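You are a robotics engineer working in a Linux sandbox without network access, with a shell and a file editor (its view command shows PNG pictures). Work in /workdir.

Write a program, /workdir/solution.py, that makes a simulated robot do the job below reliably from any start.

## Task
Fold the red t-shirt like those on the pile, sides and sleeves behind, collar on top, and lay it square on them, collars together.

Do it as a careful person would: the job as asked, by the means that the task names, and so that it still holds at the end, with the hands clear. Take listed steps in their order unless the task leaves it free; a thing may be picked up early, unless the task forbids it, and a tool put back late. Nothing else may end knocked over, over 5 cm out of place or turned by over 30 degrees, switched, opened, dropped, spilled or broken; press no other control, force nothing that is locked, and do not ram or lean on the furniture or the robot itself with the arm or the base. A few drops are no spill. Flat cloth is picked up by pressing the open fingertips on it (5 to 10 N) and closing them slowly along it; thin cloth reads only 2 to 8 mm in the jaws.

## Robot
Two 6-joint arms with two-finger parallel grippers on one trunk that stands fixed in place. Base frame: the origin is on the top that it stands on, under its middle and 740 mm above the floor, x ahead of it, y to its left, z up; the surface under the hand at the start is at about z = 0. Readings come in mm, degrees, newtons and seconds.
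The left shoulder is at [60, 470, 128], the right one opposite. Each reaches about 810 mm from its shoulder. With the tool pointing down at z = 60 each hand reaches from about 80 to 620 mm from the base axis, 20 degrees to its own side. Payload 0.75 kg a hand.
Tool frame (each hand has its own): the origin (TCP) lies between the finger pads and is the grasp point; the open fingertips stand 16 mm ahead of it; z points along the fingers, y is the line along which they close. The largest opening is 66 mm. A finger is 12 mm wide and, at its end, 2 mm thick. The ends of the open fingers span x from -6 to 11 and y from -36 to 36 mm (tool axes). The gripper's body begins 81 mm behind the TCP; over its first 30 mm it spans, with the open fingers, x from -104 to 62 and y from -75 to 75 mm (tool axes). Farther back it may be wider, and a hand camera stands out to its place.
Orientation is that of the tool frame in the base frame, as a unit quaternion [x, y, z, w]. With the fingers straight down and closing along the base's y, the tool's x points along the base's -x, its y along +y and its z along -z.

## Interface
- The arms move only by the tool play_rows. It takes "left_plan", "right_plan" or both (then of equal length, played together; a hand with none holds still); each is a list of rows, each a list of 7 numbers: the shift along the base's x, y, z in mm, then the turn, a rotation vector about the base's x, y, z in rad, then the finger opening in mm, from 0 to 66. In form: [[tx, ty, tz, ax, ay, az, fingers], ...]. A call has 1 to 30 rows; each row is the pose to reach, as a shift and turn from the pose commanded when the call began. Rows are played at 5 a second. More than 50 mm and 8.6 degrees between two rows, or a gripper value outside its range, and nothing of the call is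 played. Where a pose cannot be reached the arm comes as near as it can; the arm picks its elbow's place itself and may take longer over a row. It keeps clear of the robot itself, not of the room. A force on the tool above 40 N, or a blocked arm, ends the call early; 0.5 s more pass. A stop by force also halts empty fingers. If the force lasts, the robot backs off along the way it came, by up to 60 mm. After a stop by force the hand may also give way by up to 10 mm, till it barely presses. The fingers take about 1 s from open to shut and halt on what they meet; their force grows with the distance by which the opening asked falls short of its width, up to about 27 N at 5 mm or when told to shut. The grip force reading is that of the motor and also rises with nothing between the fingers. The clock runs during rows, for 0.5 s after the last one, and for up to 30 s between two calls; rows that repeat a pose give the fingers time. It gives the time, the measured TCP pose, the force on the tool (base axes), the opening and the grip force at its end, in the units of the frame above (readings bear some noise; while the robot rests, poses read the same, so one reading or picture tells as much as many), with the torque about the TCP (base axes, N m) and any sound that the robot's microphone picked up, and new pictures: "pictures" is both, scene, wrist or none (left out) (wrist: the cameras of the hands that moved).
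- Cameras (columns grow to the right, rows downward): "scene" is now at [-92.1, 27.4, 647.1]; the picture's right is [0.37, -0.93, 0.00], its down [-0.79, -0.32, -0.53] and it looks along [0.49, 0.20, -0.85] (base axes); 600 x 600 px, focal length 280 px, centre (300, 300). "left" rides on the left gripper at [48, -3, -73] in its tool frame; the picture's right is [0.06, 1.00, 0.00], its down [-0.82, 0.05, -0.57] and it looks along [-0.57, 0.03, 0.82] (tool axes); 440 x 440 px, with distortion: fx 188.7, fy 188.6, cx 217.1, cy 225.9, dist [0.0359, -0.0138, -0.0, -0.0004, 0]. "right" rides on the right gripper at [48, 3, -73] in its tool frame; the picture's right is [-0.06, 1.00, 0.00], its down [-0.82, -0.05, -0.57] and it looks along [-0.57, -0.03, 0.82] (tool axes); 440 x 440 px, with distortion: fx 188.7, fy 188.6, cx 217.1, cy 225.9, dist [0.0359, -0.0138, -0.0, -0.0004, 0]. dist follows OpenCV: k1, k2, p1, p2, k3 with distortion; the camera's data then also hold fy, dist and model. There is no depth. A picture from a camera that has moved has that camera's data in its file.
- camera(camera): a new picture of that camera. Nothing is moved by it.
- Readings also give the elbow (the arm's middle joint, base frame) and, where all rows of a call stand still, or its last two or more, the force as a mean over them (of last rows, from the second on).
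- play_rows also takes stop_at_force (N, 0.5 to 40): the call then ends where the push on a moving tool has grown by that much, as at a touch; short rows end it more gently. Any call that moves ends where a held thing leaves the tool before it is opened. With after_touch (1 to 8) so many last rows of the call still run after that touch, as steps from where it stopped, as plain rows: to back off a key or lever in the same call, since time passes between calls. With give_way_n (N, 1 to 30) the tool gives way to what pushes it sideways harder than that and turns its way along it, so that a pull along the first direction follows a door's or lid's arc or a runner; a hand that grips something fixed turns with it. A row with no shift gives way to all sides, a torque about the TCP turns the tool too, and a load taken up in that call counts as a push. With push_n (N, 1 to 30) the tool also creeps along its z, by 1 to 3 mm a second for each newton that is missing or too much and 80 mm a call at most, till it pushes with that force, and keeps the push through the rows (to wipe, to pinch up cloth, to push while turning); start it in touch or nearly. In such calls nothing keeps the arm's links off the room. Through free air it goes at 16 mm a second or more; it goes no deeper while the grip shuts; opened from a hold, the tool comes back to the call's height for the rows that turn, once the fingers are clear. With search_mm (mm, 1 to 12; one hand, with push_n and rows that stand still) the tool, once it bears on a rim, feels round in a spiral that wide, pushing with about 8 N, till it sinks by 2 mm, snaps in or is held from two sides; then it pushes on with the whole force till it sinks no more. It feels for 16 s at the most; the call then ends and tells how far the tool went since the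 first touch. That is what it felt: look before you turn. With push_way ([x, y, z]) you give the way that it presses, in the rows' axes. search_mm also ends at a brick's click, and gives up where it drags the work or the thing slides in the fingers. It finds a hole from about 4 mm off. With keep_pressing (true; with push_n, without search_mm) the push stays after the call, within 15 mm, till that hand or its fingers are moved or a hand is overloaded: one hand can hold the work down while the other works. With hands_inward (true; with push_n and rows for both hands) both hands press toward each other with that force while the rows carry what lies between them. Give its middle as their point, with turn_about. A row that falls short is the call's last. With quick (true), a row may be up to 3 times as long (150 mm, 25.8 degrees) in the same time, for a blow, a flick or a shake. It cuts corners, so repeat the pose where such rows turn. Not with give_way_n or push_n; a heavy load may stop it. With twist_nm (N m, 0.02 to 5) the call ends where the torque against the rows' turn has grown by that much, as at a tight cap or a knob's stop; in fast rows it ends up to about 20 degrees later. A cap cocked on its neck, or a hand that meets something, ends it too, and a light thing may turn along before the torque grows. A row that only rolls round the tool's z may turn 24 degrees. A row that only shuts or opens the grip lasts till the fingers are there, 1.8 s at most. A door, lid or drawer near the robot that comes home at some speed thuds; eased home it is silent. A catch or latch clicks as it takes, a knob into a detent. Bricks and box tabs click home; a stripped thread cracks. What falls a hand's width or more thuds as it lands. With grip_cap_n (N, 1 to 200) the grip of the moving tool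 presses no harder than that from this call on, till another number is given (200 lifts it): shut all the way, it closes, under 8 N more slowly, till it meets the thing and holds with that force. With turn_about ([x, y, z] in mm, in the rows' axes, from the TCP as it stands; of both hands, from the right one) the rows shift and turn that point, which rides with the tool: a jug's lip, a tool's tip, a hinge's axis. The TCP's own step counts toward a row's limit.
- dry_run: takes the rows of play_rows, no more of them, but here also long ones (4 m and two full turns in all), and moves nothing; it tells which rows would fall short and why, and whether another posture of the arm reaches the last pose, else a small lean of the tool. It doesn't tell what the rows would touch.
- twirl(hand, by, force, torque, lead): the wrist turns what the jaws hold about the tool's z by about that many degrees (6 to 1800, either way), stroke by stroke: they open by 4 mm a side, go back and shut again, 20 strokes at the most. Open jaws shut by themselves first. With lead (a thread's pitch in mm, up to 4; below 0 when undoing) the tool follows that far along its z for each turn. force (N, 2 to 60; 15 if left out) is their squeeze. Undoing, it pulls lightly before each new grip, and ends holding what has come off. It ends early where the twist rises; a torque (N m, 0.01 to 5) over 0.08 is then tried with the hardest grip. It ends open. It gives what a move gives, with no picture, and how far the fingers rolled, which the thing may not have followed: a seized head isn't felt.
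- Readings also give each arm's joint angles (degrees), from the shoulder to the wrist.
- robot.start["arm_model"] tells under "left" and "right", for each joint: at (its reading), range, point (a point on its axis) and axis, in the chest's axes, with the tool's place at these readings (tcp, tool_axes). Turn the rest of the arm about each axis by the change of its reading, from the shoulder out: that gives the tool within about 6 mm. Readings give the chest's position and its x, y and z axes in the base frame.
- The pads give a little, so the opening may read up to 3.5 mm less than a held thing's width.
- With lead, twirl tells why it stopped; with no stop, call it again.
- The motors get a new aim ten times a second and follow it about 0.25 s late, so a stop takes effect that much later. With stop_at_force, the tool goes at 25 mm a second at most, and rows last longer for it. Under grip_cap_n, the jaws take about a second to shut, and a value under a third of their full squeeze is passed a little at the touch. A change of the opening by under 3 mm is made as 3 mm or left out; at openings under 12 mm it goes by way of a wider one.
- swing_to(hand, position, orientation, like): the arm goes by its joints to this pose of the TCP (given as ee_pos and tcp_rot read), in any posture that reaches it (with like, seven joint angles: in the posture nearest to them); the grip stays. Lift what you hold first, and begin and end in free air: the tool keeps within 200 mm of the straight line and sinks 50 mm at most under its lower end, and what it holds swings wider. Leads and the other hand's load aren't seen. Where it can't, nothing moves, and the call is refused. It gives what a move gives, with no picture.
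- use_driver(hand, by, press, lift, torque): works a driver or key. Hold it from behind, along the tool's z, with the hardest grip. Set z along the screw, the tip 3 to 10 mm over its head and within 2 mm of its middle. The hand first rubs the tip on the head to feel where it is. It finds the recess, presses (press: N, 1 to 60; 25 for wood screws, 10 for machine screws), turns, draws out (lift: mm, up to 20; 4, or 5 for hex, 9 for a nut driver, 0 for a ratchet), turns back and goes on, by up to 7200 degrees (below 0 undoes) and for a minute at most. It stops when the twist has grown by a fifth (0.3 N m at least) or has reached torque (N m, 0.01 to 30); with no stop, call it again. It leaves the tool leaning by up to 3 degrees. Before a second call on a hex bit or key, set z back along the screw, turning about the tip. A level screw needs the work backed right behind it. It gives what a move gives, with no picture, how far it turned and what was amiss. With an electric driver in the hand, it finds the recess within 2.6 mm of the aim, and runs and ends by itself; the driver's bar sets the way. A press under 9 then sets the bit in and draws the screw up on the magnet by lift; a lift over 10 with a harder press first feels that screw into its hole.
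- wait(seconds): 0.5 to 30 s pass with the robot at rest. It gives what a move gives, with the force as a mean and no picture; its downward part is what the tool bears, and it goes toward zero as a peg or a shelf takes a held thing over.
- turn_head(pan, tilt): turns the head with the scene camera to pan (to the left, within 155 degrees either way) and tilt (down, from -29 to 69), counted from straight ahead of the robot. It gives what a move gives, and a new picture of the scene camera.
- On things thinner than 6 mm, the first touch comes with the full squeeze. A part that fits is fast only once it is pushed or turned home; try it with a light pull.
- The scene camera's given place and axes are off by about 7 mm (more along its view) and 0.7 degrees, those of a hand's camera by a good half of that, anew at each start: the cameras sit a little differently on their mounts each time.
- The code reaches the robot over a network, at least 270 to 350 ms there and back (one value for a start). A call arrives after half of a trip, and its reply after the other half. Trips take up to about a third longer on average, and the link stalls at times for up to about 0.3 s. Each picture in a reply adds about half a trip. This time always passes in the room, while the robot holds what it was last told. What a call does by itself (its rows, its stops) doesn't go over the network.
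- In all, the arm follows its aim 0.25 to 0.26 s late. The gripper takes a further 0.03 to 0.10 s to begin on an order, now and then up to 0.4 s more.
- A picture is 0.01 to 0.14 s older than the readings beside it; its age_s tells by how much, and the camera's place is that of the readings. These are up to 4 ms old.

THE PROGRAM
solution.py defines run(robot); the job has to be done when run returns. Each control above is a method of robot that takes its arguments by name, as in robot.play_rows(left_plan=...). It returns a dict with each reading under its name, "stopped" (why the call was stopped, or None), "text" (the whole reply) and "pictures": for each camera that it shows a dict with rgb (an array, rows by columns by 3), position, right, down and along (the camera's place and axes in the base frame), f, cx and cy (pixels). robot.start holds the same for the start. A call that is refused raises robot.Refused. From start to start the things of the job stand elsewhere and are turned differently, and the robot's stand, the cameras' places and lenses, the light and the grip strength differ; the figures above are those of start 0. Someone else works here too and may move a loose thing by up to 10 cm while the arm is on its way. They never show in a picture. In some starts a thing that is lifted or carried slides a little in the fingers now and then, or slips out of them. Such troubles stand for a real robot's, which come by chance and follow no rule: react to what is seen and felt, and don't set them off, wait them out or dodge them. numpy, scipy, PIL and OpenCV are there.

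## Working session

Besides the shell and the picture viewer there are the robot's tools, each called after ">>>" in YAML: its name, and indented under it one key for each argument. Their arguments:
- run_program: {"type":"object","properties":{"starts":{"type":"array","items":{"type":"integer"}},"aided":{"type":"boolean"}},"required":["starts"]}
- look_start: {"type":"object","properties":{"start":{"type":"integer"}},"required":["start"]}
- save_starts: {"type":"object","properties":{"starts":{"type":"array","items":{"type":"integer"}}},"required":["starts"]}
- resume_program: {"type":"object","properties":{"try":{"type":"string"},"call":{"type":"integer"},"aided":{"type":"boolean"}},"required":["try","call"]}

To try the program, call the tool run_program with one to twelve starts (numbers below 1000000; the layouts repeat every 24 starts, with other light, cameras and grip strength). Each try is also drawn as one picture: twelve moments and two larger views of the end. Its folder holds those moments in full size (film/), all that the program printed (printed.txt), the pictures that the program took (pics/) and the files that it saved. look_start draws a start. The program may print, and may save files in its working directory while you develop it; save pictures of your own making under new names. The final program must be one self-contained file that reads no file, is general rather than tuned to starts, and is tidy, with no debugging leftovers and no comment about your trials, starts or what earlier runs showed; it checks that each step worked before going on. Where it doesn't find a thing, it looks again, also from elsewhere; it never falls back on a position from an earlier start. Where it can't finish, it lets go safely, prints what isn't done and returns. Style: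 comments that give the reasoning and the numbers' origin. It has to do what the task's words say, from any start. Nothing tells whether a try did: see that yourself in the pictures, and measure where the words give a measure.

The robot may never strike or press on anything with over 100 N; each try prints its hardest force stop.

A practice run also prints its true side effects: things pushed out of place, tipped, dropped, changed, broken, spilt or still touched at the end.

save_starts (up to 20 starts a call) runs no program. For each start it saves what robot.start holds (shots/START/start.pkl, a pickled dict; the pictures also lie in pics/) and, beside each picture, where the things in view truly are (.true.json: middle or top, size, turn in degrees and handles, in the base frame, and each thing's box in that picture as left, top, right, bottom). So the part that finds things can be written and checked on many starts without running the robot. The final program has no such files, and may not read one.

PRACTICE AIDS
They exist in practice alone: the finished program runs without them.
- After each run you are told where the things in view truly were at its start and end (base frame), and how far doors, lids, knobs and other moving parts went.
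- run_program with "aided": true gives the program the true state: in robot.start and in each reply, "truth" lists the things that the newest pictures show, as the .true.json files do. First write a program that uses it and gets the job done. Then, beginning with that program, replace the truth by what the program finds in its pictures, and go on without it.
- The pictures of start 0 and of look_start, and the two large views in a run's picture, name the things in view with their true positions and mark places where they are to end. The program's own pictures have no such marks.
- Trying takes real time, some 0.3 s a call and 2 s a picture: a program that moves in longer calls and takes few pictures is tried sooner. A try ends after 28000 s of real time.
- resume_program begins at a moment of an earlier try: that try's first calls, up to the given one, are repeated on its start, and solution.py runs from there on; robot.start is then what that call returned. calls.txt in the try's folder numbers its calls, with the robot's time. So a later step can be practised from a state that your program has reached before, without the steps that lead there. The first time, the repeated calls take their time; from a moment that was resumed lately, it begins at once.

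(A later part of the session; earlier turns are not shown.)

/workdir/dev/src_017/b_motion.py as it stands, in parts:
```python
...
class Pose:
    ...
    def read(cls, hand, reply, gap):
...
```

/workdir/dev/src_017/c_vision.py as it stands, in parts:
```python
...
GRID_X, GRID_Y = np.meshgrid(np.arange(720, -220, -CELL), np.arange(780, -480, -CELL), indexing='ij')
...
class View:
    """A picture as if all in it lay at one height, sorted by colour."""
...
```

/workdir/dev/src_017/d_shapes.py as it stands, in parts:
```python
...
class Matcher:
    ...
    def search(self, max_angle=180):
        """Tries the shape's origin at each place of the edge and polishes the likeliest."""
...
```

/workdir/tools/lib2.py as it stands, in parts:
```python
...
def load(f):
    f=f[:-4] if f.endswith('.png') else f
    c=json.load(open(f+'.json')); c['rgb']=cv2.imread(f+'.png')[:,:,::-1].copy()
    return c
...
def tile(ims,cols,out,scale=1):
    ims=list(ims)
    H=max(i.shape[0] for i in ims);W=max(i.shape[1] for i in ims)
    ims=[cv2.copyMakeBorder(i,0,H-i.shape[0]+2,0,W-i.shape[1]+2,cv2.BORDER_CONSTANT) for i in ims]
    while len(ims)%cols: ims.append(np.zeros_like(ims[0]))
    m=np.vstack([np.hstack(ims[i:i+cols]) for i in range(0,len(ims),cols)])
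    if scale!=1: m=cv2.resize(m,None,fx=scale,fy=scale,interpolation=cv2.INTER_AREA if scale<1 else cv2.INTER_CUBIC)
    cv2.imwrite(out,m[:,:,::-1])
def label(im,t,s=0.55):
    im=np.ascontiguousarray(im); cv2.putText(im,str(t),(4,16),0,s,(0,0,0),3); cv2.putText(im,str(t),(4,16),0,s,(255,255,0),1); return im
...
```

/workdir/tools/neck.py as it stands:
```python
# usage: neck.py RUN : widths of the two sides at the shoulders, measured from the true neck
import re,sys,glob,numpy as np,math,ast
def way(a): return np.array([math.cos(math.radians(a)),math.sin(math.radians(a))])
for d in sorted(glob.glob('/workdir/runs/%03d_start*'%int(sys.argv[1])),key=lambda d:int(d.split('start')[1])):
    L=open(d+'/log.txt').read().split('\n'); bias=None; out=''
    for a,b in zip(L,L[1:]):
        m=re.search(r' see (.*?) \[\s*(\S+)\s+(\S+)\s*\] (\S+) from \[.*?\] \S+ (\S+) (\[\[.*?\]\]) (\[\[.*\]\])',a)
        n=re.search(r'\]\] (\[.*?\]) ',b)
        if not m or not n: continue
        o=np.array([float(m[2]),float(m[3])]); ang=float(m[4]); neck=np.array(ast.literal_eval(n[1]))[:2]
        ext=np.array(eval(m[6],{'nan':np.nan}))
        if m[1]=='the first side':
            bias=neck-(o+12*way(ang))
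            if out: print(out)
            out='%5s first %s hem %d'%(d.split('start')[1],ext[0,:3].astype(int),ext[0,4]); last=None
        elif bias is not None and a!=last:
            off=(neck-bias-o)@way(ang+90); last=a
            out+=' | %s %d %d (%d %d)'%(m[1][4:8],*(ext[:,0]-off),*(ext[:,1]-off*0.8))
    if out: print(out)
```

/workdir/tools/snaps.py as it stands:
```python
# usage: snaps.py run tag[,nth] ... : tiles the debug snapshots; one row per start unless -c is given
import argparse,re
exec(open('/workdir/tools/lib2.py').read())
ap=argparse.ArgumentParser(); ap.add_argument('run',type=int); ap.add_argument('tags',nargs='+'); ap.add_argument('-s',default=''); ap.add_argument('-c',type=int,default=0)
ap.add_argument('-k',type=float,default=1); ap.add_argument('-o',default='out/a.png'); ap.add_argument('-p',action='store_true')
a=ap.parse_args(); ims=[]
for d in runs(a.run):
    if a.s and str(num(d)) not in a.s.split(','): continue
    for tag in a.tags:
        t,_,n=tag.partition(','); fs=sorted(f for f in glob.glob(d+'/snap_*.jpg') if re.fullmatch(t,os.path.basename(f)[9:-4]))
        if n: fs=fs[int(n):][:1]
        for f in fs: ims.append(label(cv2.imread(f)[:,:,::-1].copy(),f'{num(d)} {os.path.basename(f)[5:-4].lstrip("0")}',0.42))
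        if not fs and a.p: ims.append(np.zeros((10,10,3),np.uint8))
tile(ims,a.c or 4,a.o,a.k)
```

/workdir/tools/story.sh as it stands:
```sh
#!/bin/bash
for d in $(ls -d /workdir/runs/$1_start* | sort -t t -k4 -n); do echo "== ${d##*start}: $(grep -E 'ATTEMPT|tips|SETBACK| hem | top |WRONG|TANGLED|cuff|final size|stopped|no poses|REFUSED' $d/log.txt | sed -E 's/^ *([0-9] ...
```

View /workdir/out/a.png

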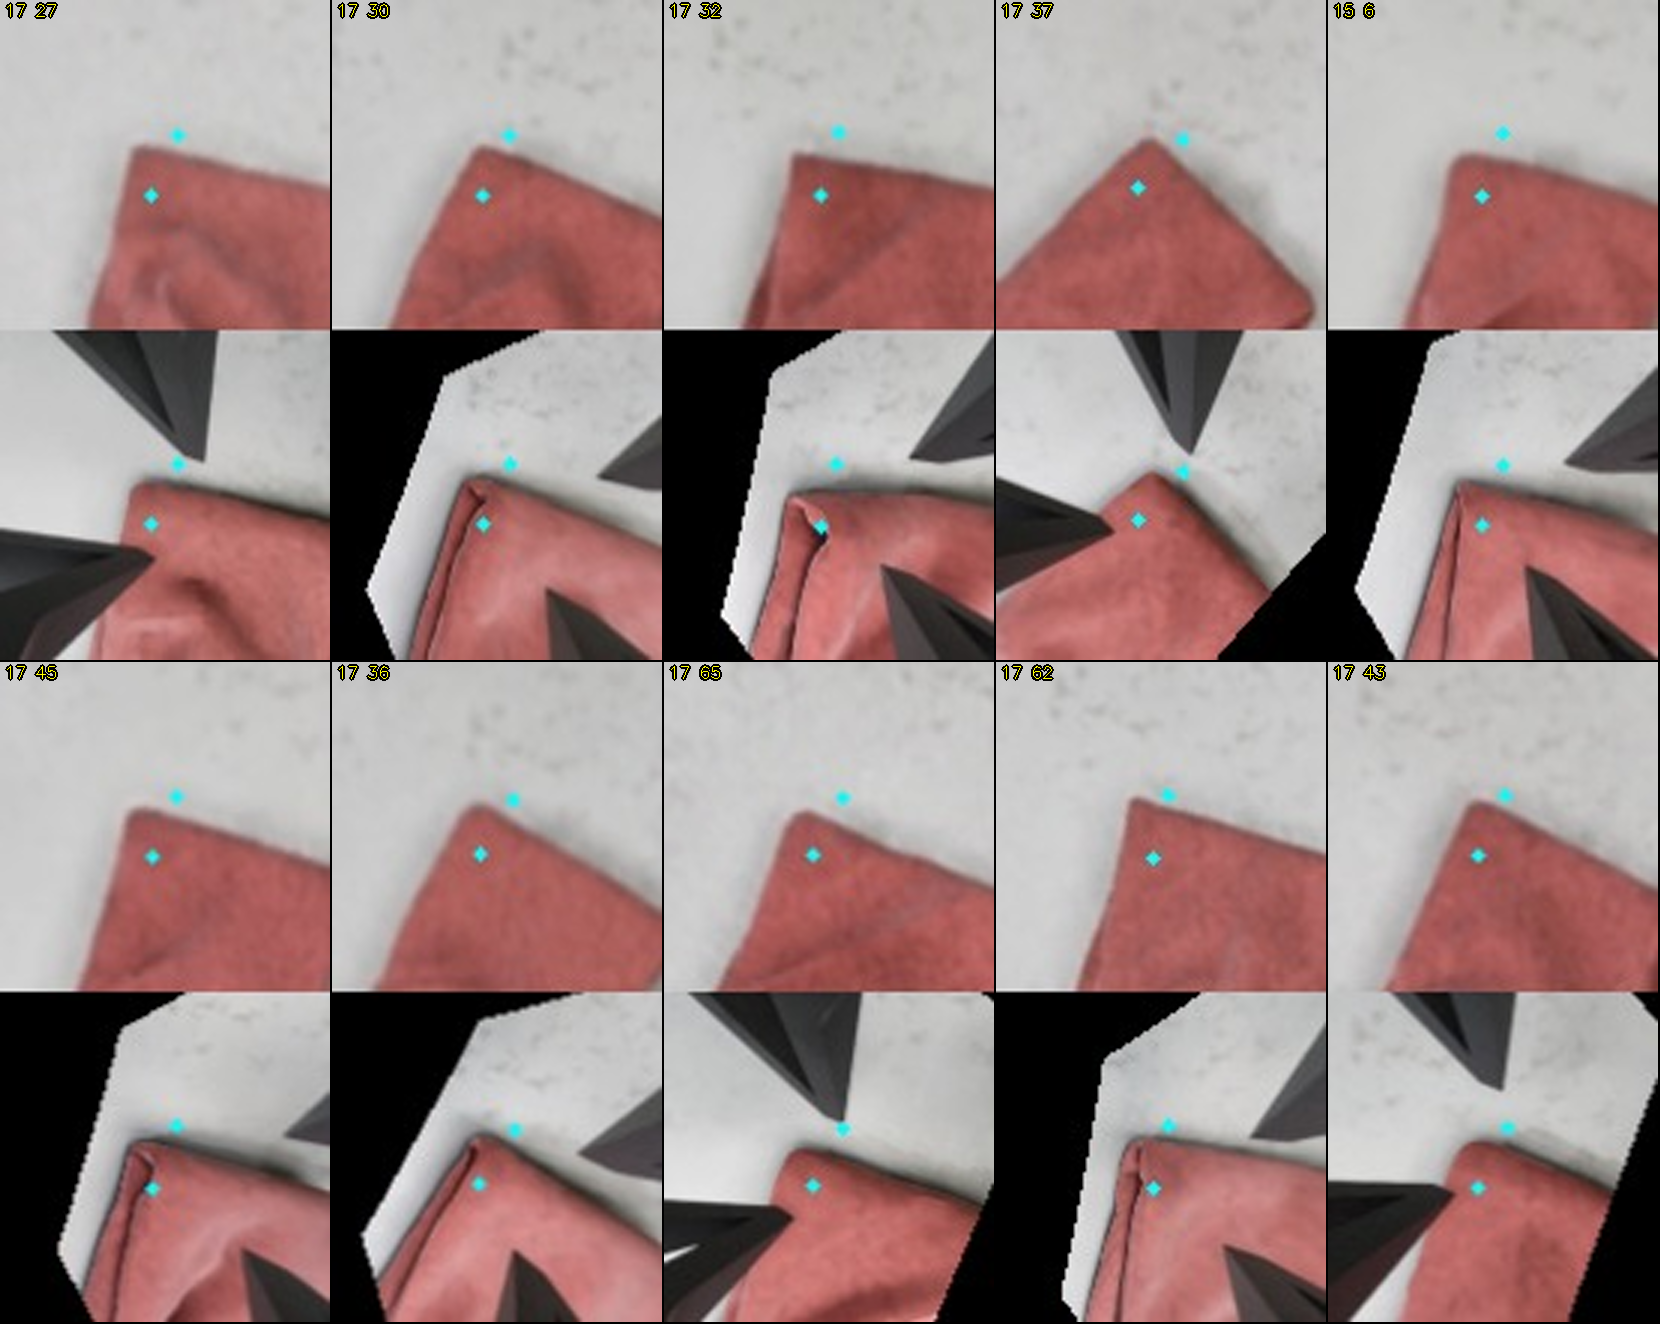

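```bash
cd /workdir; cat tools/finals.py; python3 tools/finals.py 016; python3 tools/finals.py 017; python3 tools/neck.py 016; python3 tools/neck.py 017; cat tools/mockall.py; grep TRUTH runs/017_start36/log.txt | cut -c1-600
```

```text
# usage: finals.py RUN : the true corners and neck of each final in the pile's true frame (down, across)
import re,sys,glob,json,numpy as np,math
def way(a): return np.array([math.cos(math.radians(a)),math.sin(math.radians(a))])
for d in sorted(glob.glob('/workdir/runs/%03d_start*'%int(sys.argv[1])),key=lambda d:int(d.split('start')[1])):
    red=None
    for l in open(d+'/log.txt'):
        if 'placed' in l: placed=l
        if 'final size' in l: print('       ',l[l.find('final'):].strip())
        if 'TRUTH' not in l: continue
        t=json.loads(l[l.find('{'):])
        if t['name'].startswith('red'): red=t
        elif 'blue' in t['name'] and red:
            a=t['yaw']-90; ax=np.array([way(a),way(a+90)]); loc=lambda p:((np.array(p)[...,:2]-t['centre'][:2])@ax.T).round().astype(int)
            c=loc(red['corners']); c=c[np.lexsort((c[:,1],c[:,0]>0))]
            print(d.split('start')[1].rjust(4),l.split()[0],'corners',c.tolist(),'centre',loc(red['centre']),'neck',loc(red['neck']),'top',red['top_z'],'pile',t['centre'][:2],round(a)%360); red=None
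  24 175.8 corners [[-112, -101], [-110, 91], [107, -89], [95, 75]] centre [ 3 -8] neck [-120   -7] top 77.0 pile [255.0, -141.0] 171
        final size [3. 3.] turn 2 off [[-2.0, -8.0, 1.0, -6.0], [-12.0, -9.0, -4.0, -1.0]] proud [1. 2. 3. 9.]
  29 174.4 corners [[-109, -97], [-112, 89], [111, -80], [112, 65]] centre [ 9 -5] neck [-119   -8] top 78.0 pile [234.0, -85.0] 156
        final size [8. 1.] turn 2 off [[-3.0, -10.0, 5.0, -2.0], [-6.0, -5.0, 2.0, 3.0]] proud [2. 2. 5. 8.]
  31 166.8 corners [[-86, -102], [-106, 91], [117, -71], [98, 76]] centre [14  1] neck [-105  -18] top 82.0 pile [26.0, -252.0] 184
        final size [6. 8.] turn 7 off [[10.0, -14.0, 15.0, -9.0], [-13.0, -6.0, 16.0, 22.0]] proud [2. 4. 3. 6.]
  33 169.8 corners [[-107, -102], [-117, 85], [104, -76], [84, 73]] centre [ 0 -2] neck [-119  -23] top 78.0 pile [86.0, -187.0] 177
        final size [-10. -12.] turn 7 off [[8.0, -11.0, -3.0, -23.0], [-8.0, -21.0, 17.0, 3.0]] proud [ 4.  1.  2. 12.]
  34 168.0 corners [[-108, -101], [-112, 101], [109, -83], [85, 87]] centre [1 1] neck [-120  -26] top 80.0 pile [70.0, -214.0] 182
        final size [5. 6.] turn 6 off [[-2.0, -21.0, 2.0, -17.0], [-11.0, -6.0, 12.0, 17.0]] proud [ 4.  3.  2. 10.]
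  35 205.0 corners [[-114, -77], [-113, 101], [104, -84], [88, 79]] centre [-4  2] neck [-123   -9] top 75.0 pile [78.0, -225.0] 183
        final size [4. 2.] turn 0 off [[-14.0, -15.0, -10.0, -11.0], [5.0, 7.0, 6.0, 8.0]] proud [5. 2. 3. 5.]
  38 173.3 corners [[-132, -60], [-102, 112], [96, -78], [105, 71]] centre [1 2] neck [-120    5] top 81.0 pile [185.0, -183.0] 203
        final size [-0. -2.] turn -5 off [[-18.0, -1.0, -19.0, -2.0], [9.0, 6.0, -11.0, -14.0]] proud [ 3. 14.  0.  6.]
  41 190.1 corners [[-97, -112], [-122, 92], [110, -80], [87, 88]] centre [ 4 -2] neck [-120  -26] top 78.0 pile [242.0, -93.0] 157
        final size [-6.  5.] turn 6 off [[8.0, -12.0, 1.0, -19.0], [-14.0, -10.0, 9.0, 13.0]] proud [1. 3. 1. 7.]
  42 168.9 corners [[-113, -87], [-95, 98], [93, -77], [100, 65]] centre [5 1] neck [-118   -1] top 82.0 pile [138.0, -198.0] 202
        final size [ 1. -8.] turn 0 off [[-7.0, -8.0, -7.0, -8.0], [8.0, -0.0, 9.0, 1.0]] proud [ 4.  7.  4. 13.]
  44 386.2 corners [[-90, -76], [-98, 105], [107, -68], [102, 95]] centre [11 12] neck [-106   13] top 79.0 pile [0.0, -233.0] 161
        final size [ 5. 12.] turn 2 off [[-4.0, -11.0, 1.0, -5.0], [6.0, 18.0, 13.0, 25.0]] proud [3. 3. 1. 8.]
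  27 172.6 corners [[-89, -134], [-127, 92], [97, -83], [91, 92]] centre [-3 -5] neck [-122   -6] top 81.0 pile [182.0, -163.0] 178
        final size [ 5. 34.] turn 3 off [[-3.0, -12.0, 2.0, -7.0], [-30.0, 4.0, -20.0, 14.0]] proud [ 2. 21.  3.  2.]
  30 199.6 corners [[-107, -95], [-119, 122], [105, -63], [104, 98]] centre [-2 19] neck [-126   28] top 81.0 pile [215.0, -131.0] 194
        final size [23. 29.] turn 5 off [[-12.0, -30.0, 10.0, -7.0], [-16.0, 13.0, 5.0, 33.0]] proud [5. 4. 2. 6.]
  32 172.2 corners [[-97, -124], [-90, 107], [96, -86], [117, 80]] centre [13 -5] neck [-111   39] top 84.0 pile [134.0, -191.0] 199
        final size [13. 47.] turn -11 off [[-27.0, 15.0, -19.0, 24.0], [-8.0, 35.0, -52.0, -9.0]] proud [ 6. 20.  3.  5.]
  36 168.4 corners [[-110, -87], [-109, 93], [111, -81], [102, 65]] centre [ 4 -4] neck [-118   -7] top 77.0 pile [58.0, -218.0] 190
        final size [ 1. -1.] turn -2 off [[-8.0, -2.0, -7.0, -1.0], [0.0, -1.0, -7.0, -8.0]] proud [4. 3. 5. 7.]
  37 174.7 corners [[-117, -81], [-105, 114], [102, -79], [99, 83]] centre [2 4] neck [-119   26] top 79.0 pile [64.0, -201.0] 161
        final size [ 5. 29.] turn -3 off [[-13.0, -3.0, -9.0, 2.0], [-7.0, 22.0, -18.0, 11.0]] proud [ 2. 19.  3.  4.]
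  43 178.1 corners [[-116, -73], [-100, 126], [102, -78], [108, 94]] centre [ 2 19] neck [-119    8] top 76.0 pile [63.0, -192.0] 162
        final size [ 7. 14.] turn -1 off [[-10.0, -5.0, -3.0, 1.0], [13.0, 27.0, 8.0, 22.0]] proud [2. 5. 0. 1.]
  45 177.4 corners [[-124, -85], [-126, 90], [95, -78], [86, 80]] centre [-11   6] neck [-119    4] top 75.0 pile [208.0, -114.0] 182
        final size [-7.  3.] turn 2 off [[-5.0, -11.0, -12.0, -18.0], [4.0, 7.0, 11.0, 14.0]] proud [3. 2. 1. 8.]
  62 174.5 corners [[-118, -76], [-114, 113], [88, -77], [88, 83]] centre [-8 13] neck [-119    6] top 81.0 pile [185.0, -183.0] 203
        final size [0. 3.] turn 0 off [[-10.0, -11.0, -10.0, -11.0], [10.0, 13.0, 12.0, 15.0]] proud [4. 2. 1. 3.]
  65 165.7 corners [[-102, -102], [-111, 94], [107, -85], [102, 81]] centre [11  2] neck [-119  -15] top 84.0 pile [242.0, -93.0] 157
        final size [ 9. 13.] turn 2 off [[-1.0, -9.0, 8.0, -0.0], [-11.0, 2.0, -1.0, 12.0]] proud [2. 2. 4. 8.]
   24 first [-70 -67 -66] hem -71 | seco -71 92 (-70 87) | seco -74 83 (-73 81) | half -76 79 (-78 80) | shir -101 88 (-95 78)
   24 first [-80 -79 -77] hem -74 | seco -83 90 (-81 88)
   28 first [ -26  -67 -103] hem -143
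   28 first [ -91  -95 -100] hem -100
   28 first [-99 -99 -98] hem -99
   29 first [-82 -80 -76] hem -78 | seco -85 80 (-85 75) | seco -89 78 (-86 74) | half -94 77 (-90 79) | shir -83 96 (-82 95)
   29 first [-79 -78 -76] hem -73 | seco -84 74 (-84 73) | seco -86 72 (-83 74) | half -91 79 (-89 82)
   31 first [-90 -83 -77] hem -72 | seco -94 86 (-89 80) | seco -103 76 (-91 73) | half -103 70 (-97 67) | shir -74 117 (-75 102)
   31 first [-85 -82 -79] hem -69 | seco -88 94 (-87 91)
   33 first [-70 -67 -69] hem -78 | seco -71 88 (-69 86) | seco -74 86 (-70 85) | half -81 81 (-78 84) | shir -86 92 (-83 76)
   34 first [-77 -71 -68] hem -60 | seco -80 95 (-76 87) | seco -82 88 (-77 82) | half -84 82 (-84 83) | shir -81 111 (-82 96)
   34 first [-71 -71 -70] hem -72 | seco -72 95 (-70 93) | seco -75 90 (-72 87)
   35 first [-79 -76 -72] hem -62 | seco -81 93 (-81 97) | seco -104 65 (-94 76) | half -103 67 (-97 73) | shir -73 113 (-74 100)
   38 first [-71 -68 -67] hem -62 | seco -76 70 (-75 69) | seco -97 52 (-88 55) | half -100 49 (-97 58) | shir -88 99 (-78 94)
   38 first [-81 -79 -74] hem -63
   41 first [-77 -77 -76] hem -77 | seco -76 94 (-75 90) | seco -94 78 (-87 78) | half -102 68 (-99 73) | shir -77 108 (-76 99)
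   42 first [-79 -75 -69] hem -66 | seco -83 84 (-79 79) | seco -92 71 (-84 70) | half -95 68 (-86 71) | shir -77 103 (-75 83)
   44 first [-73 -71 -68] hem -70 | seco -77 96 (-73 93) | seco -77 93 (-75 90) | half -79 90 (-81 95) | shir -95 102 (-91 94)
   47 first [-85 -80 -74] hem -68 | seco -89 81 (-84 80) | seco -88 78 (-83 79) | seco -88 81 (-83 82)
   47 first [-83 -73 -69] hem -66 | seco -86 99 (-78 96) | seco -90 91 (-79 87) | seco -89 90 (-80 88) | seco -91 88 (-83 86)
   27 first [-88 -86 -83] hem -83 | seco -88 86 (-79 87) | seco -93 79 (-81 79) | half -95 76 (-93 74) | shir -121 103 (-104 96)
   30 first [-71 -72 -76] hem -81 | seco -69 79 (-70 83) | seco -85 65 (-81 71) | half -89 74 (-90 76) | shir -131 82 (-118 81)
   32 first [-79 -74 -74] hem -75 | seco -83 95 (-78 94) | seco -93 84 (-87 81) | half -97 83 (-91 82) | shir -148 89 (-114 87)
   36 first [-65 -64 -65] hem -74 | seco -67 90 (-66 88) | seco -72 81 (-70 82) | half -77 78 (-76 86) | shir -87 97 (-86 88)
   37 first [-83 -79 -75] hem -73 | seco -85 77 (-77 75) | seco -84 72 (-78 70) | half -84 91 (-77 88) | shir -102 90 (-122 83)
   43 first [-80 -77 -75] hem -76 | seco -80 88 (-77 85) | seco -88 79 (-82 77) | half -92 73 (-91 76) | shir -96 100 (-90 99)
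   45 first [-64 -62 -61] hem -59 | seco -65 87 (-67 87) | seco -82 70 (-75 71) | half -84 71 (-84 71) | shir -80 106 (-83 86)
   59 first [-61 -61 -60] hem -65
   62 first [-82 -79 -75] hem -72 | seco -82 101 (-81 93) | seco -104 79 (-91 77) | half -110 75 (-100 72) | shir -70 105 (-71 109)
   65 first [-89 -85 -80] hem -73 | seco -91 89 (-87 85) | seco -98 82 (-93 77) | half -99 81 (-94 80) | shir -76 116 (-79 103)
import subprocess,os,json,glob,sys
from concurrent.futures import ThreadPoolExecutor
W={13:520,20:520,2:570,4:570,9:570,12:570,16:570,0:670,3:670,11:670,17:670,21:670}
def truth_of(n):
    T={}
    for m in [k for k in map(int,os.listdir('/workdir/shots')) if k%24==n%24]:
        for g in glob.glob(f'/workdir/shots/{m}/pics/*.true.json'):
            for t in json.load(open(g))['things']: T[t['name']]=t
    return T
def one(n):
    t=truth_of(n).get('folded blue t-shirt') or truth_of(n).get('folded green t-shirt')
    if not t:
        import re,math
        for f in sorted(glob.glob('/workdir/runs/01*_start%d/log.txt'%n)):
            m=re.search(r'pile \[\s*(\S+)\s+(\S+)\s*\] (\S+)',open(f).read())
            if m: x,y,a=map(float,m.groups()); t=dict(centre=[round(x+108*math.cos(math.radians(a))),round(y+108*math.sin(math.radians(a)))],yaw=a+90)
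    if not t: return '== %d none'%n
    a=(t['yaw']+180)%180-90
    o=subprocess.run(['python3','/workdir/tools/mock.py',str(W.get(n,620)),str(t['centre'][0]),str(t['centre'][1]),str(a)],capture_output=True,text=True,env=dict(os.environ,SLOT=str(n),OMP_NUM_THREADS='1'))
    L=[l[:170] for l in o.stdout.split('\n') if any(k in l for k in ('!!','leans','no poses','SETBACK in'))or 'SETBACK' in l and 'chest' not in l]
    return '== %d %s %s %s\n'%(n,W.get(n,620),t['centre'][:2],a)+'\n'.join(L)+o.stderr[-400:]
for r in ThreadPoolExecutor(2).map(one,[int(a) for a in sys.argv[1:]] or range(24)): print(r,flush=True)
168.4 #54 TRUTH {"name": "red t-shirt", "centre": [53.0, -215.0, 55.0], "corners": [[182.0, -291.0, 47.0], [151.0, -113.0, 37.0], [-65.0, -157.0, 49.0], [-31.0, -300.0, 63.0]], "top_z": 77.0, "own_corners": [[112.0, -156.0, 50.0], [138.0, -253.0, 49.0], [110.0, -152.0, 58.0], [88.0, -241.0, 59.0]], "lies_open": 0.28, "neck": [173.0, -191.0, 38.0]}
168.4 #54 TRUTH {"name": "folded blue t-shirt", "centre": [58.0, -218.0, 31.0], "size": [189.0, 229.0, 21.0], "yaw": -80.0, "tilt": 0, "foot_top_z": [21.0, 42.0]}
168.4 #54 TRUTH {"name": "folded green t-shirt", "centre": [60.0, -220.0, 10.0], "size": [189.0, 229.0, 21.0], "yaw": -82.0, "tilt": 0, "foot_top_z": [-2.0, 22.0]}
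```

```bash
cd /workdir; for r in 015 016 017; do for d in $(ls -d runs/${r}_start* | sort -t t -k4 -n); do echo "$r ${d##*start}: $(awk '/slid/{f=1} /halved/{exit} f' $d/log.txt | grep -E 'pinched' | sed -E 's/.*pinched real [0-9]+ (.) \[[^]]* +(-?[0-9]+)\.\] .* w/\1 z\2 /' | tr '\n' ' ') | $(grep halved $d/log.txt | head -1 | grep -oE 'w[0-9.]+/' | tr '\n' ' ') | $(grep 'see the half' $d/log.txt | head -1 | sed -E 's/.*\] -?[0-9]+ ([0-9.]+) \[\[/\1 [[/; s/, nan//g; s/\.0//g') | $(grep 'final size' $d/log.txt | head -1 | sed 's/.*final//; s/off.*proud//')"; done; done; python3 tools/snaps.py 017 'the_half_fold,0' -c 5 -k 1
```

```text
015 11: l z16 3.7/26.9 r z10 3.8/26.5  | w3.7/ w3.6/  | 4.4 [[-86, -82], [80, 78]] [[15, 10, 8], [215, 216, 218]] | 
015 12: l z11 1.8/25.4 r z8 3.9/25.0 l z4 2.3/24.7 l z7 4.1/25.5 r z3 4.4/8.0 r z3 3.5/25.6 l z3 4.4/7.8 r z2 2.8/24.7 l z4 3.2/25.1 l z10 2.3/24.7 r z9 2.3/24.9  | w2.3/ w2.3/  | 4.8 [[-84, -78], [79, 86]] [[9, 0, 2], [216, 216, 220]] |  size [13.  0.] turn 0  [1. 4. 1. 2.]
015 13:  |  |  | 
015 15: l z3 3.2/26.0 r z3 3.8/25.7  | w3.2/ w3.5/  | 3.4 [[-89, -84], [76, 83]] [[14, 9, 3], [215, 216, 218]] |  size [-7. -2.] turn 0  [ 5.  2.  1. 10.]
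015 16: l z2 2.2/33.0 r z3 3.5/33.1  | w2.1/ w3.1/  | 3.5 [[-85, -76], [80, 86]] [[10, 10, 12], [214, 214, 216]] |  size [ -6. -15.] turn 3  [ 6.  2.  3. 13.]
015 19: l z8 2.7/33.2 r z0 2.2/32.9  | w2.7/ w2.2/  | 3.4 [[-86, -82], [84, 84]] [[10, -1, -3], [211, 217, 214]] |  size [-12.  11.] turn -5  [8. 9. 4. 1.]
015 21:  |  |  | 
015 22: l z1 2.3/32.8 r z9 3.0/33.4  | w2.3/ w3.0/  | 6.1 [[-70, -68], [88, 86]] [[1, -2, -7], [213, 218, 217]] |  size [125.  -8.] turn 7  [   6.    5. -125.   11.]
015 25: l z7 3.1/30.9 r z5 3.1/30.7  | w3.1/ w3.1/  | 2.1 [[-89, -84], [87, 84]] [[16, 12, 7], [210, 213, 218]] |  size [-17.  -5.] turn -6  [ 1. 13.  2.  5.]
015 3: l z8 2.5/32.7 r z7 2.7/33.1  | w2.3/ w2.3/  | 3.6 [[-85, -85], [81, 78]] [[9, -2, 2], [214, 216, 215]] |  size [-8. -5.] turn 5  [4. 1. 3. 7.]
015 6: l z5 2.0/28.0 r z-0 2.5/28.0  | w1.9/ w2.2/  | 5 [[-88, -86], [69, 69]] [[8, 9, 0], [223, 221, 213]] |  size [ 2. -3.] turn 5  [ 5. 11.  2.  3.]
015 8: l z6 2.9/25.1 r z6 2.9/25.5  | w2.9/ w2.5/  | 4.7 [[-86, -84], [74, 79]] [[6, 5, 3], [219, 221, 215]] |  size [ 5. 11.] turn -1  [7. 2. 2. 2.]
016 24: l z-7 2.5/22.2 r z7 2.5/22.1  | w2.0/ w2.5/  | 5.5 [[-88, -87], [68, 72]] [[-12, -4, 4], [214, 217, 214]] |  size [3. 3.] turn 2  [1. 2. 3. 9.]
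016 28:  |  |  | 
016 29: l z1 2.9/33.0 r z11 2.7/32.4  | w2.7/ w2.7/  | 3.9 [[-86, -84, -59], [86, 86, 79]] [[3, 12, 10], [229, 231, 236]] |  size [8. 1.] turn 2  [2. 2. 5. 8.]
016 31: l z12 2.8/33.1 r z12 3.2/32.9  | w2.8/ w3.0/  | 3.4 [[-87, -84], [87, 81]] [[4, 4, -2], [218, 220, 218]] |  size [6. 8.] turn 7  [2. 4. 3. 6.]
016 33: l z8 1.7/32.1 r z11 4.0/32.2  | w1.5/ w3.6/  | 3.5 [[-86, -82], [77, 81]] [[7, 9, 6], [217, 216, 216]] |  size [-10. -12.] turn 7  [ 4.  1.  2. 12.]
016 34: l z4 1.8/33.3 r z4 4.7/33.4  | w1.8/ w4.2/  | 3.8 [[-84, -84], [83, 84]] [[0, 2, 4], [214, 219, 222]] |  size [5. 6.] turn 6  [ 4.  3.  2. 10.]
016 35: l z9 3.2/32.6 r z9 4.0/33.1  | w3.0/ w3.8/  | 2.6 [[-88, -85], [83, 86]] [[8, 6, 1], [215, 215, 221]] |  size [4. 2.] turn 0  [5. 2. 3. 5.]
016 38: l z9 2.1/32.8 r z-1 3.8/33.0  | w2.1/ w3.8/  | 5.5 [[-87, -86], [63, 70]] [[3, 7, 1], [216, 220, 221]] |  size [-0. -2.] turn -5  [ 3. 14.  0.  6.]
016 41: l z8 2.6/33.3 r z7 1.9/33.3  | w2.4/ w1.9/  | 3.8 [[-87, -87], [84, 86]] [[-7, -3, -5], [213, 217, 217]] |  size [-6.  5.] turn 6  [1. 3. 1. 7.]
016 42: l z10 2.8/32.0 r z12 3.2/31.7  | w2.6/ w3.2/  | 4.6 [[-85, -78], [79, 80]] [[6, 8, 3], [215, 221, 218]] |  size [ 1. -8.] turn 0  [ 4.  7.  4. 13.]
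016 44: l z5 1.8/33.2 r z3 4.2/33.3  | w1.8/ w3.8/  | 2.7 [[-87, -87], [83, 90]] [[-2, 10, 16], [214, 217, 220]] |  size [ 5. 12.] turn 2  [3. 3. 1. 8.]
016 47: l z5 3.3/28.9 r z-1 1.7/29.1 l z8 7.9/11.5 l z7 1.3/29.2 l z5 4.3/29.0 r z3 4.3/29.1 r z-5 4.0/28.5 l z2 4.0/10.7 r z-3 2.6/28.9 l z2 4.3/9.6 l z4 1.7/29.4 r z-1 0.0/22.5 r z-1 0.0/23.0 r z-1 0.0/23.3 l z5 1.7/29.1 r z-1 0.0/22.2 r z-1 0.0/20.4 r z-1 0.3/0.1 l z5 2.0/28.9  |  |  | 
017 27: l z9 0.8/23.4 r z8 2.9/25.2  | w0.8/ w2.9/  | 3.9 [[-85, -85, -84], [87, 83, 81]] [[11, 11, 2], [238, 236, 237]] |  size [ 5. 34.] turn 3  [ 2. 21.  3.  2.]
017 30: l z4 2.2/30.6 r z0 3.2/30.8  | w2.2/ w2.9/  | 5 [[-81, -84], [83, 83]] [[-9, -7, -11], [214, 215, 213]] |  size [23. 29.] turn 5  [5. 4. 2. 6.]
017 32: l z6 3.5/33.4 r z6 3.2/32.7  | w3.4/ w3.2/  | 3.7 [[-91, -87, -82], [90, 87, 34]] [[9, 12, 5], [237, 232, 227]] |  size [13. 47.] turn -11  [ 6. 20.  3.  5.]
017 36: l z6 2.1/33.3 r z8 4.7/32.7  | w2.1/ w4.4/  | 3.9 [[-85, -83], [71, 80]] [[-1, 7, 10], [216, 216, 214]] |  size [ 1. -1.] turn -2  [4. 3. 5. 7.]
017 37: l z-3 2.0/25.1 r z4 3.0/24.5  | w2.0/ w2.8/  | 3.9 [[-88, -80], [88, 86]] [[-8, 1, -3], [216, 216, 216]] |  size [ 5. 29.] turn -3  [ 2. 19.  3.  4.]
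017 40:  |  |  | 
017 43: l z7 2.1/33.1 r z2 3.4/33.4  | w2.0/ w3.1/  | 4 [[-82, -83], [84, 85]] [[3, 3, 0], [217, 221, 224]] |  size [ 7. 14.] turn -1  [2. 5. 0. 1.]
017 45: l z3 2.8/33.3 r z12 3.1/33.5  | w2.8/ w2.8/  | 6 [[-87, -86], [69, 70]] [[-12, -5, -3], [218, 217, 214]] |  size [-7.  3.] turn 2  [3. 2. 1. 8.]
017 49:  |  |  | 
017 59:  |  |  | 
017 62: l z11 2.7/33.2 r z-2 3.8/33.5  | w2.7/ w3.5/  | 3 [[-93, -87], [93, 86]] [[5, 6, -3], [215, 218, 220]] |  size [0. 3.] turn 0  [4. 2. 1. 3.]
017 65: l z8 5.1/33.3 r z7 1.9/33.1  | w4.5/ w1.6/  | 4.1 [[-91, -87, -79], [90, 88, 7]] [[6, 11, 8], [235, 230, 224]] |  size [ 9. 13.] turn 2  [2. 2. 4. 8.]
```

View /workdir/out/a.png

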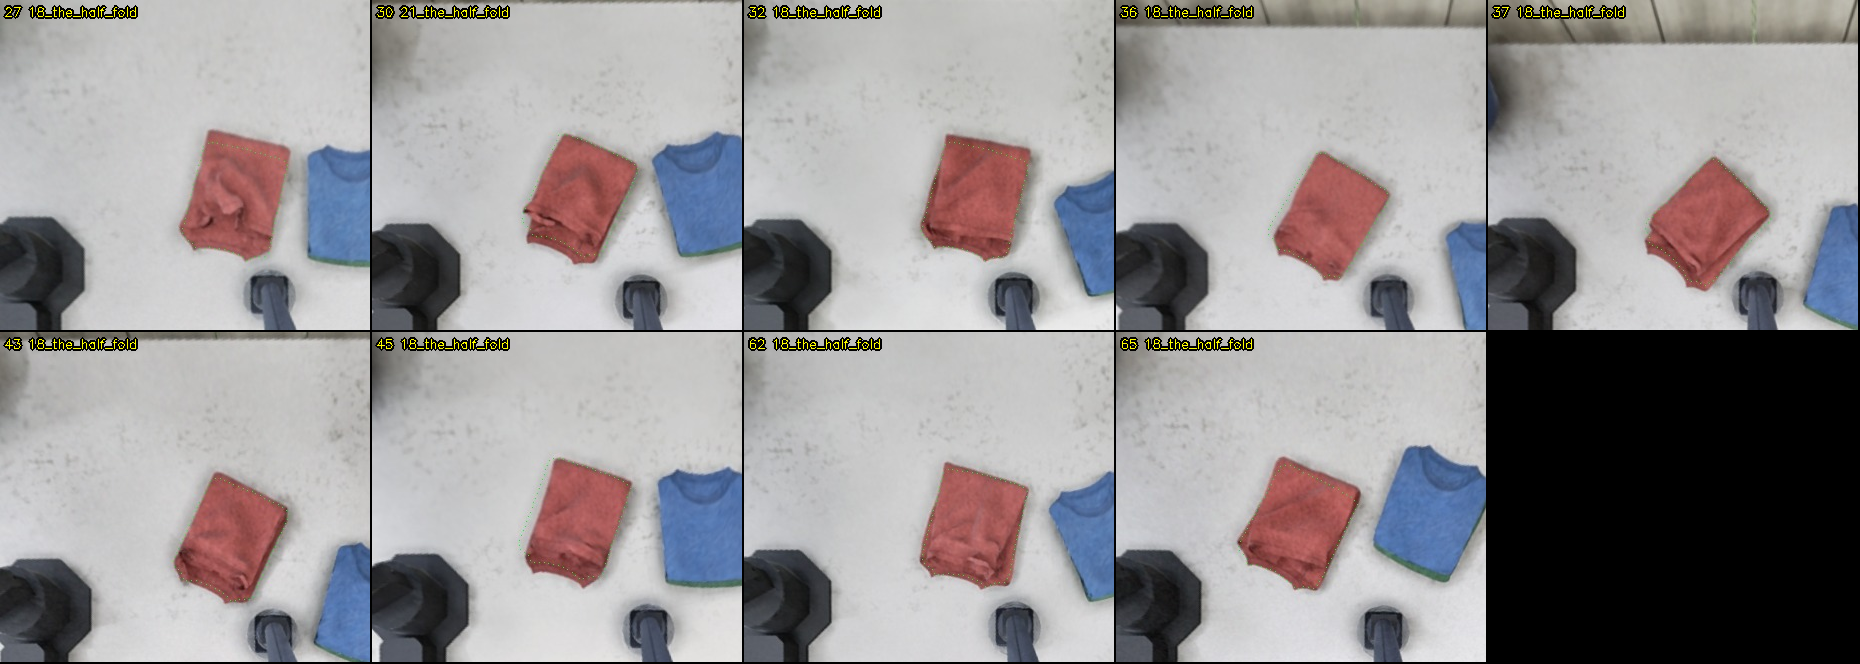

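```bash
cd /workdir; tools/story.sh 016 | grep -A3 -E '== (41|44|28|47)'; tools/story.sh 017 | grep -A3 -E '== (40|59|30)'; cat > /tmp/pp.py <<'E'
exec(open('/workdir/tools/lib2.py').read())
ims=[]
for r,s in [(17,40),(16,44),(16,41)]:
    d=f'runs/{r:03d}_start{s}'; fs=sorted(glob.glob(d+'/snap_*.jpg'))
    fs=[f for f in fs if re.search('_(hem|top|trail)\.',f)][1:7]
    for f in fs: ims.append(label(cv2.imread(f)[:,:,::-1].copy(),f'{r} {s} '+f[-14:-4]))
tile(ims,6,'out/a.png',0.85)
E
sed -i '1i import re' /tmp/pp.py; python3 /tmp/pp.py 2>/dev/null
```

```text
== 28: ;  @3 A0;top 1 5.7;tips 460;hem 1.4;top 1 3.1;SETBACK the first side did not come out right
  @89 A1;top -1 3.1;tips 427;hem 6.1;top 1 2.9;hem 5.4;top -1 4.5;cuff (46, 194));hem 6.6;top -1 2.8;hem 2.5;top 1 4.1;top 1 2.7;WRONG WAY UP;tips 451;hem 5.9;top -1 0.9;hem 2.7;top 1 2.1;SETBACK the first side is folded askew
  @300 A2;top 1 2.5;tips 434;hem 5.7;top -1 1.1;hem 1.7;top 1 1.9;SETBACK the first side is folded askew
  @401 A3;top 1 3.0;
--
== 41: ;  @3 A0;top 1 7.2;tips 426;hem 2.4;top 1 1.8;FINAL
  @190 A1;top 1 6.7;tips 168;tips 167;tips 404;hem 6.1;top -1 1.0;hem 1.4;top 1 5.0;top 1 4.9;top 1 4.6;SETBACK the collar did not come to lie open
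  @306 A2;top 1 4.4;tips 445;hem 6.4;top -1 3.0;cuff (110, 46));hem 1.4;top 1 1.4;
== 42: ;  @3 A0;top 1 6.6;tips 407;hem 2.2;top 1 1.7;FINAL
--
== 44: ;  @3 A0;top 1 6.2;tips 427;hem 5.2;top -1 1.8;hem 1.7;top 1 4.6;top 1 4.6;top 1 4.5;SETBACK the collar did not come to lie open
  @100 A1;top -1 5.8;tips 444;hem 6.1;top -1 1.4;hem 3.3;top 1 1.6;WRONG WAY UP;tips 437;hem 5.7;top -1 1.6;hem 1.9;top 1 1.7;FINAL;SETBACK the shirt does not lie square on the pile
  @390 A2;top 1 4.2;
== 47: ;  @3 A0;top 1 6.9;tips 434;hem 2.3;top 1 1.4;SETBACK in step the cloth slipped out;SETBACK the second side did not come out right
  @156 A1;top -1 7.1;tips 159;tips 157;tips 264;tips 264;tips 413;hem 1.8;top 1 1.8;SETBACK in step the fingers shut on nothing;SETBACK in step the fingers shut on nothing;
== 30: ;  @3 A0;top 1 5.5;tips 428;hem 5.6;top -1 1.1;hem 1.3;top 1 3.2;FINAL;SETBACK the shirt does not lie square on the pile;
== 32: ;  @3 A0;top 1 6.4;tips 404;hem 2.3;top 1 1.5;FINAL;SETBACK the shirt does not lie square on the pile;
== 36: ;  @3 A0;top 1 6.8;tips 421;hem 1.6;top 1 1.5;FINAL;
== 37: ;  @3 A0;top -1 6.2;tips 411;hem 2.0;top 1 2.1;FINAL;SETBACK the shirt does not lie square on the pile;
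== 40: ;  @3 A0;top 1 6.2;tips 431;hem 5.5;top -1 2.0;hem 1.0;top 1 4.4;top 1 4.7;top 1 4.7;SETBACK the collar did not come to lie open
  @97 A1;top -1 5.9;tips 442;hem 6.3;top -1 1.8;hem 1.6;top 1 1.4;WRONG WAY UP;tips 436;hem 5.8;top -1 1.2;hem 1.2;
== 43: ;  @3 A0;top -1 6.4;tips 430;hem 2.5;top 1 2.1;FINAL;SETBACK the shirt does not lie square on the pile;
== 45: ;  @3 A0;top 1 6.4;tips 414;hem 1.9;top 1 1.7;FINAL;
--
== 59: ;  @3 A0;top -1 7.5;tips 392;hem 6.3;top -1 5.3;cuff (168, 102));hem 6.0;top -1 3.6;cuff (92, 156));hem 5.1;top -1 4.6;cuff (170, 194));TANGLED;tips 389;hem 4.5;top -1 4.2;cuff (194, 194));TANGLED;tips 395;tips 395;tips 432;hem 5.5;top 1 1.2;hem 2.5;top 1 1.6;SETBACK the first side is folded askew
  @214 A1;top 1 1.4;tips 347;tips 349;
== 62: ;  @3 A0;top 1 7.3;tips 405;hem 2.0;top 1 1.7;FINAL;
== 65: ;  @3 A0;top 1 7.2;tips 422;hem 1.8;top 1 1.8;FINAL;
```

View /workdir/out/a.png

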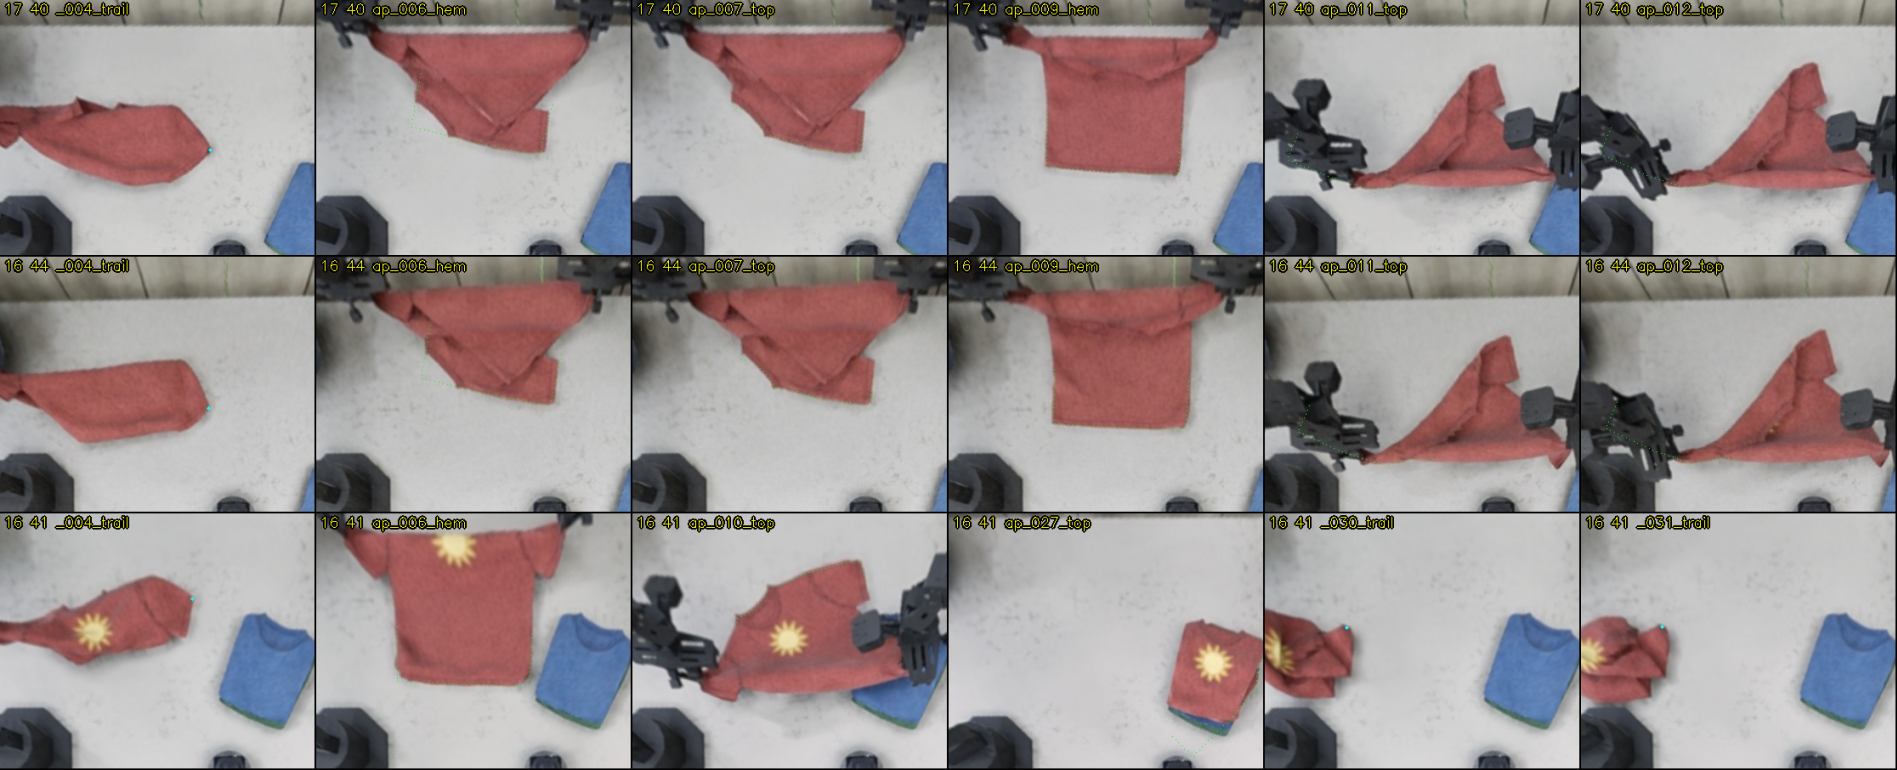

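```bash
cd /workdir; cat > /tmp/ex2.py <<'E'
exec(open('/workdir/tools/lib2.py').read())
res=[]
fs=[f'runs/017_start49/pics/00{k}_scene' for k in (0,1,2,3,5)]+[f'shots/{n}/pics/000_scene' for n in (2025,1,12,2011,2030,1004,2072,41,18,2017)]
fs+=[f[:-4] for s in (27,36) for f in sorted(glob.glob(f'runs/017_start{s}/pics/*.png'))[3::4]]
for f in fs:
    c=load(f); v=View(c); m=v.seen&(np.abs(GRID_X-220)<300)&(np.abs(GRID_Y)<500)
    low=v.rgb.min(-1)[m]; raw=c['rgb'].min(-1)
    print(f[-32:], np.percentile(low,[1,3,6,10]).round(2), np.percentile(raw,[1,3,10,50]), round((raw>250).mean(),2))
c=load('runs/017_start49/pics/002_scene'); r=c['rgb'][330:420,215:320]
g=(255*(r/255.)**3.5).astype(np.uint8)
tile([cv2.resize(x,None,fx=6,fy=6,interpolation=cv2.INTER_NEAREST) for x in (r,g)]+[(255*(c['rgb']/255.)**3.5).astype(np.uint8)],3,'out/a.png')
E
python3 /tmp/ex2.py
```

```text
runs/017_start49/pics/000_scene [0.26 0.41 0.52 0.67] [ 54.  79. 187. 254.] 0.81
runs/017_start49/pics/001_scene [0.26 0.4  0.5  0.65] [ 54.  72. 143. 254.] 0.77
runs/017_start49/pics/002_scene [0.25 0.39 0.48 0.63] [ 54.  84. 155. 254.] 0.78
runs/017_start49/pics/003_scene [0.25 0.39 0.48 0.64] [ 53.  84. 155. 254.] 0.78
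runs/017_start49/pics/005_scene [0.25 0.4  0.58 0.73] [ 65. 119. 224. 255.] 0.86
shots/2025/pics/000_scene [0.1  0.14 0.19 0.27] [ 17.  28.  72. 165.] 0.18
shots/1/pics/000_scene [0.13 0.19 0.25 0.33] [ 16.  29.  64. 167.] 0.04
shots/12/pics/000_scene [0.1  0.17 0.23 0.31] [  9.  23.  61. 167.] 0.02
shots/2011/pics/000_scene [0.11 0.19 0.25 0.35] [ 16.  30.  76. 170.] 0.0
shots/2030/pics/000_scene [0.11 0.18 0.24 0.33] [ 16.  28.  70. 174.] 0.0
shots/1004/pics/000_scene [0.1  0.16 0.21 0.31] [ 16.  25.  62. 167.] 0.0
shots/2072/pics/000_scene [0.12 0.19 0.25 0.33] [ 15.  28.  66. 162.] 0.0Traceback (most recent call last):
  File "/tmp/ex2.py", line 6, in <module>
    c=load(f); v=View(c); m=v.seen&(np.abs(GRID_X-220)<300)&(np.abs(GRID_Y)<500)
  File "<string>", line 6, in load
FileNotFoundError: [Errno 2] No such file or directory: 'shots/41/pics/000_scene.json'
```

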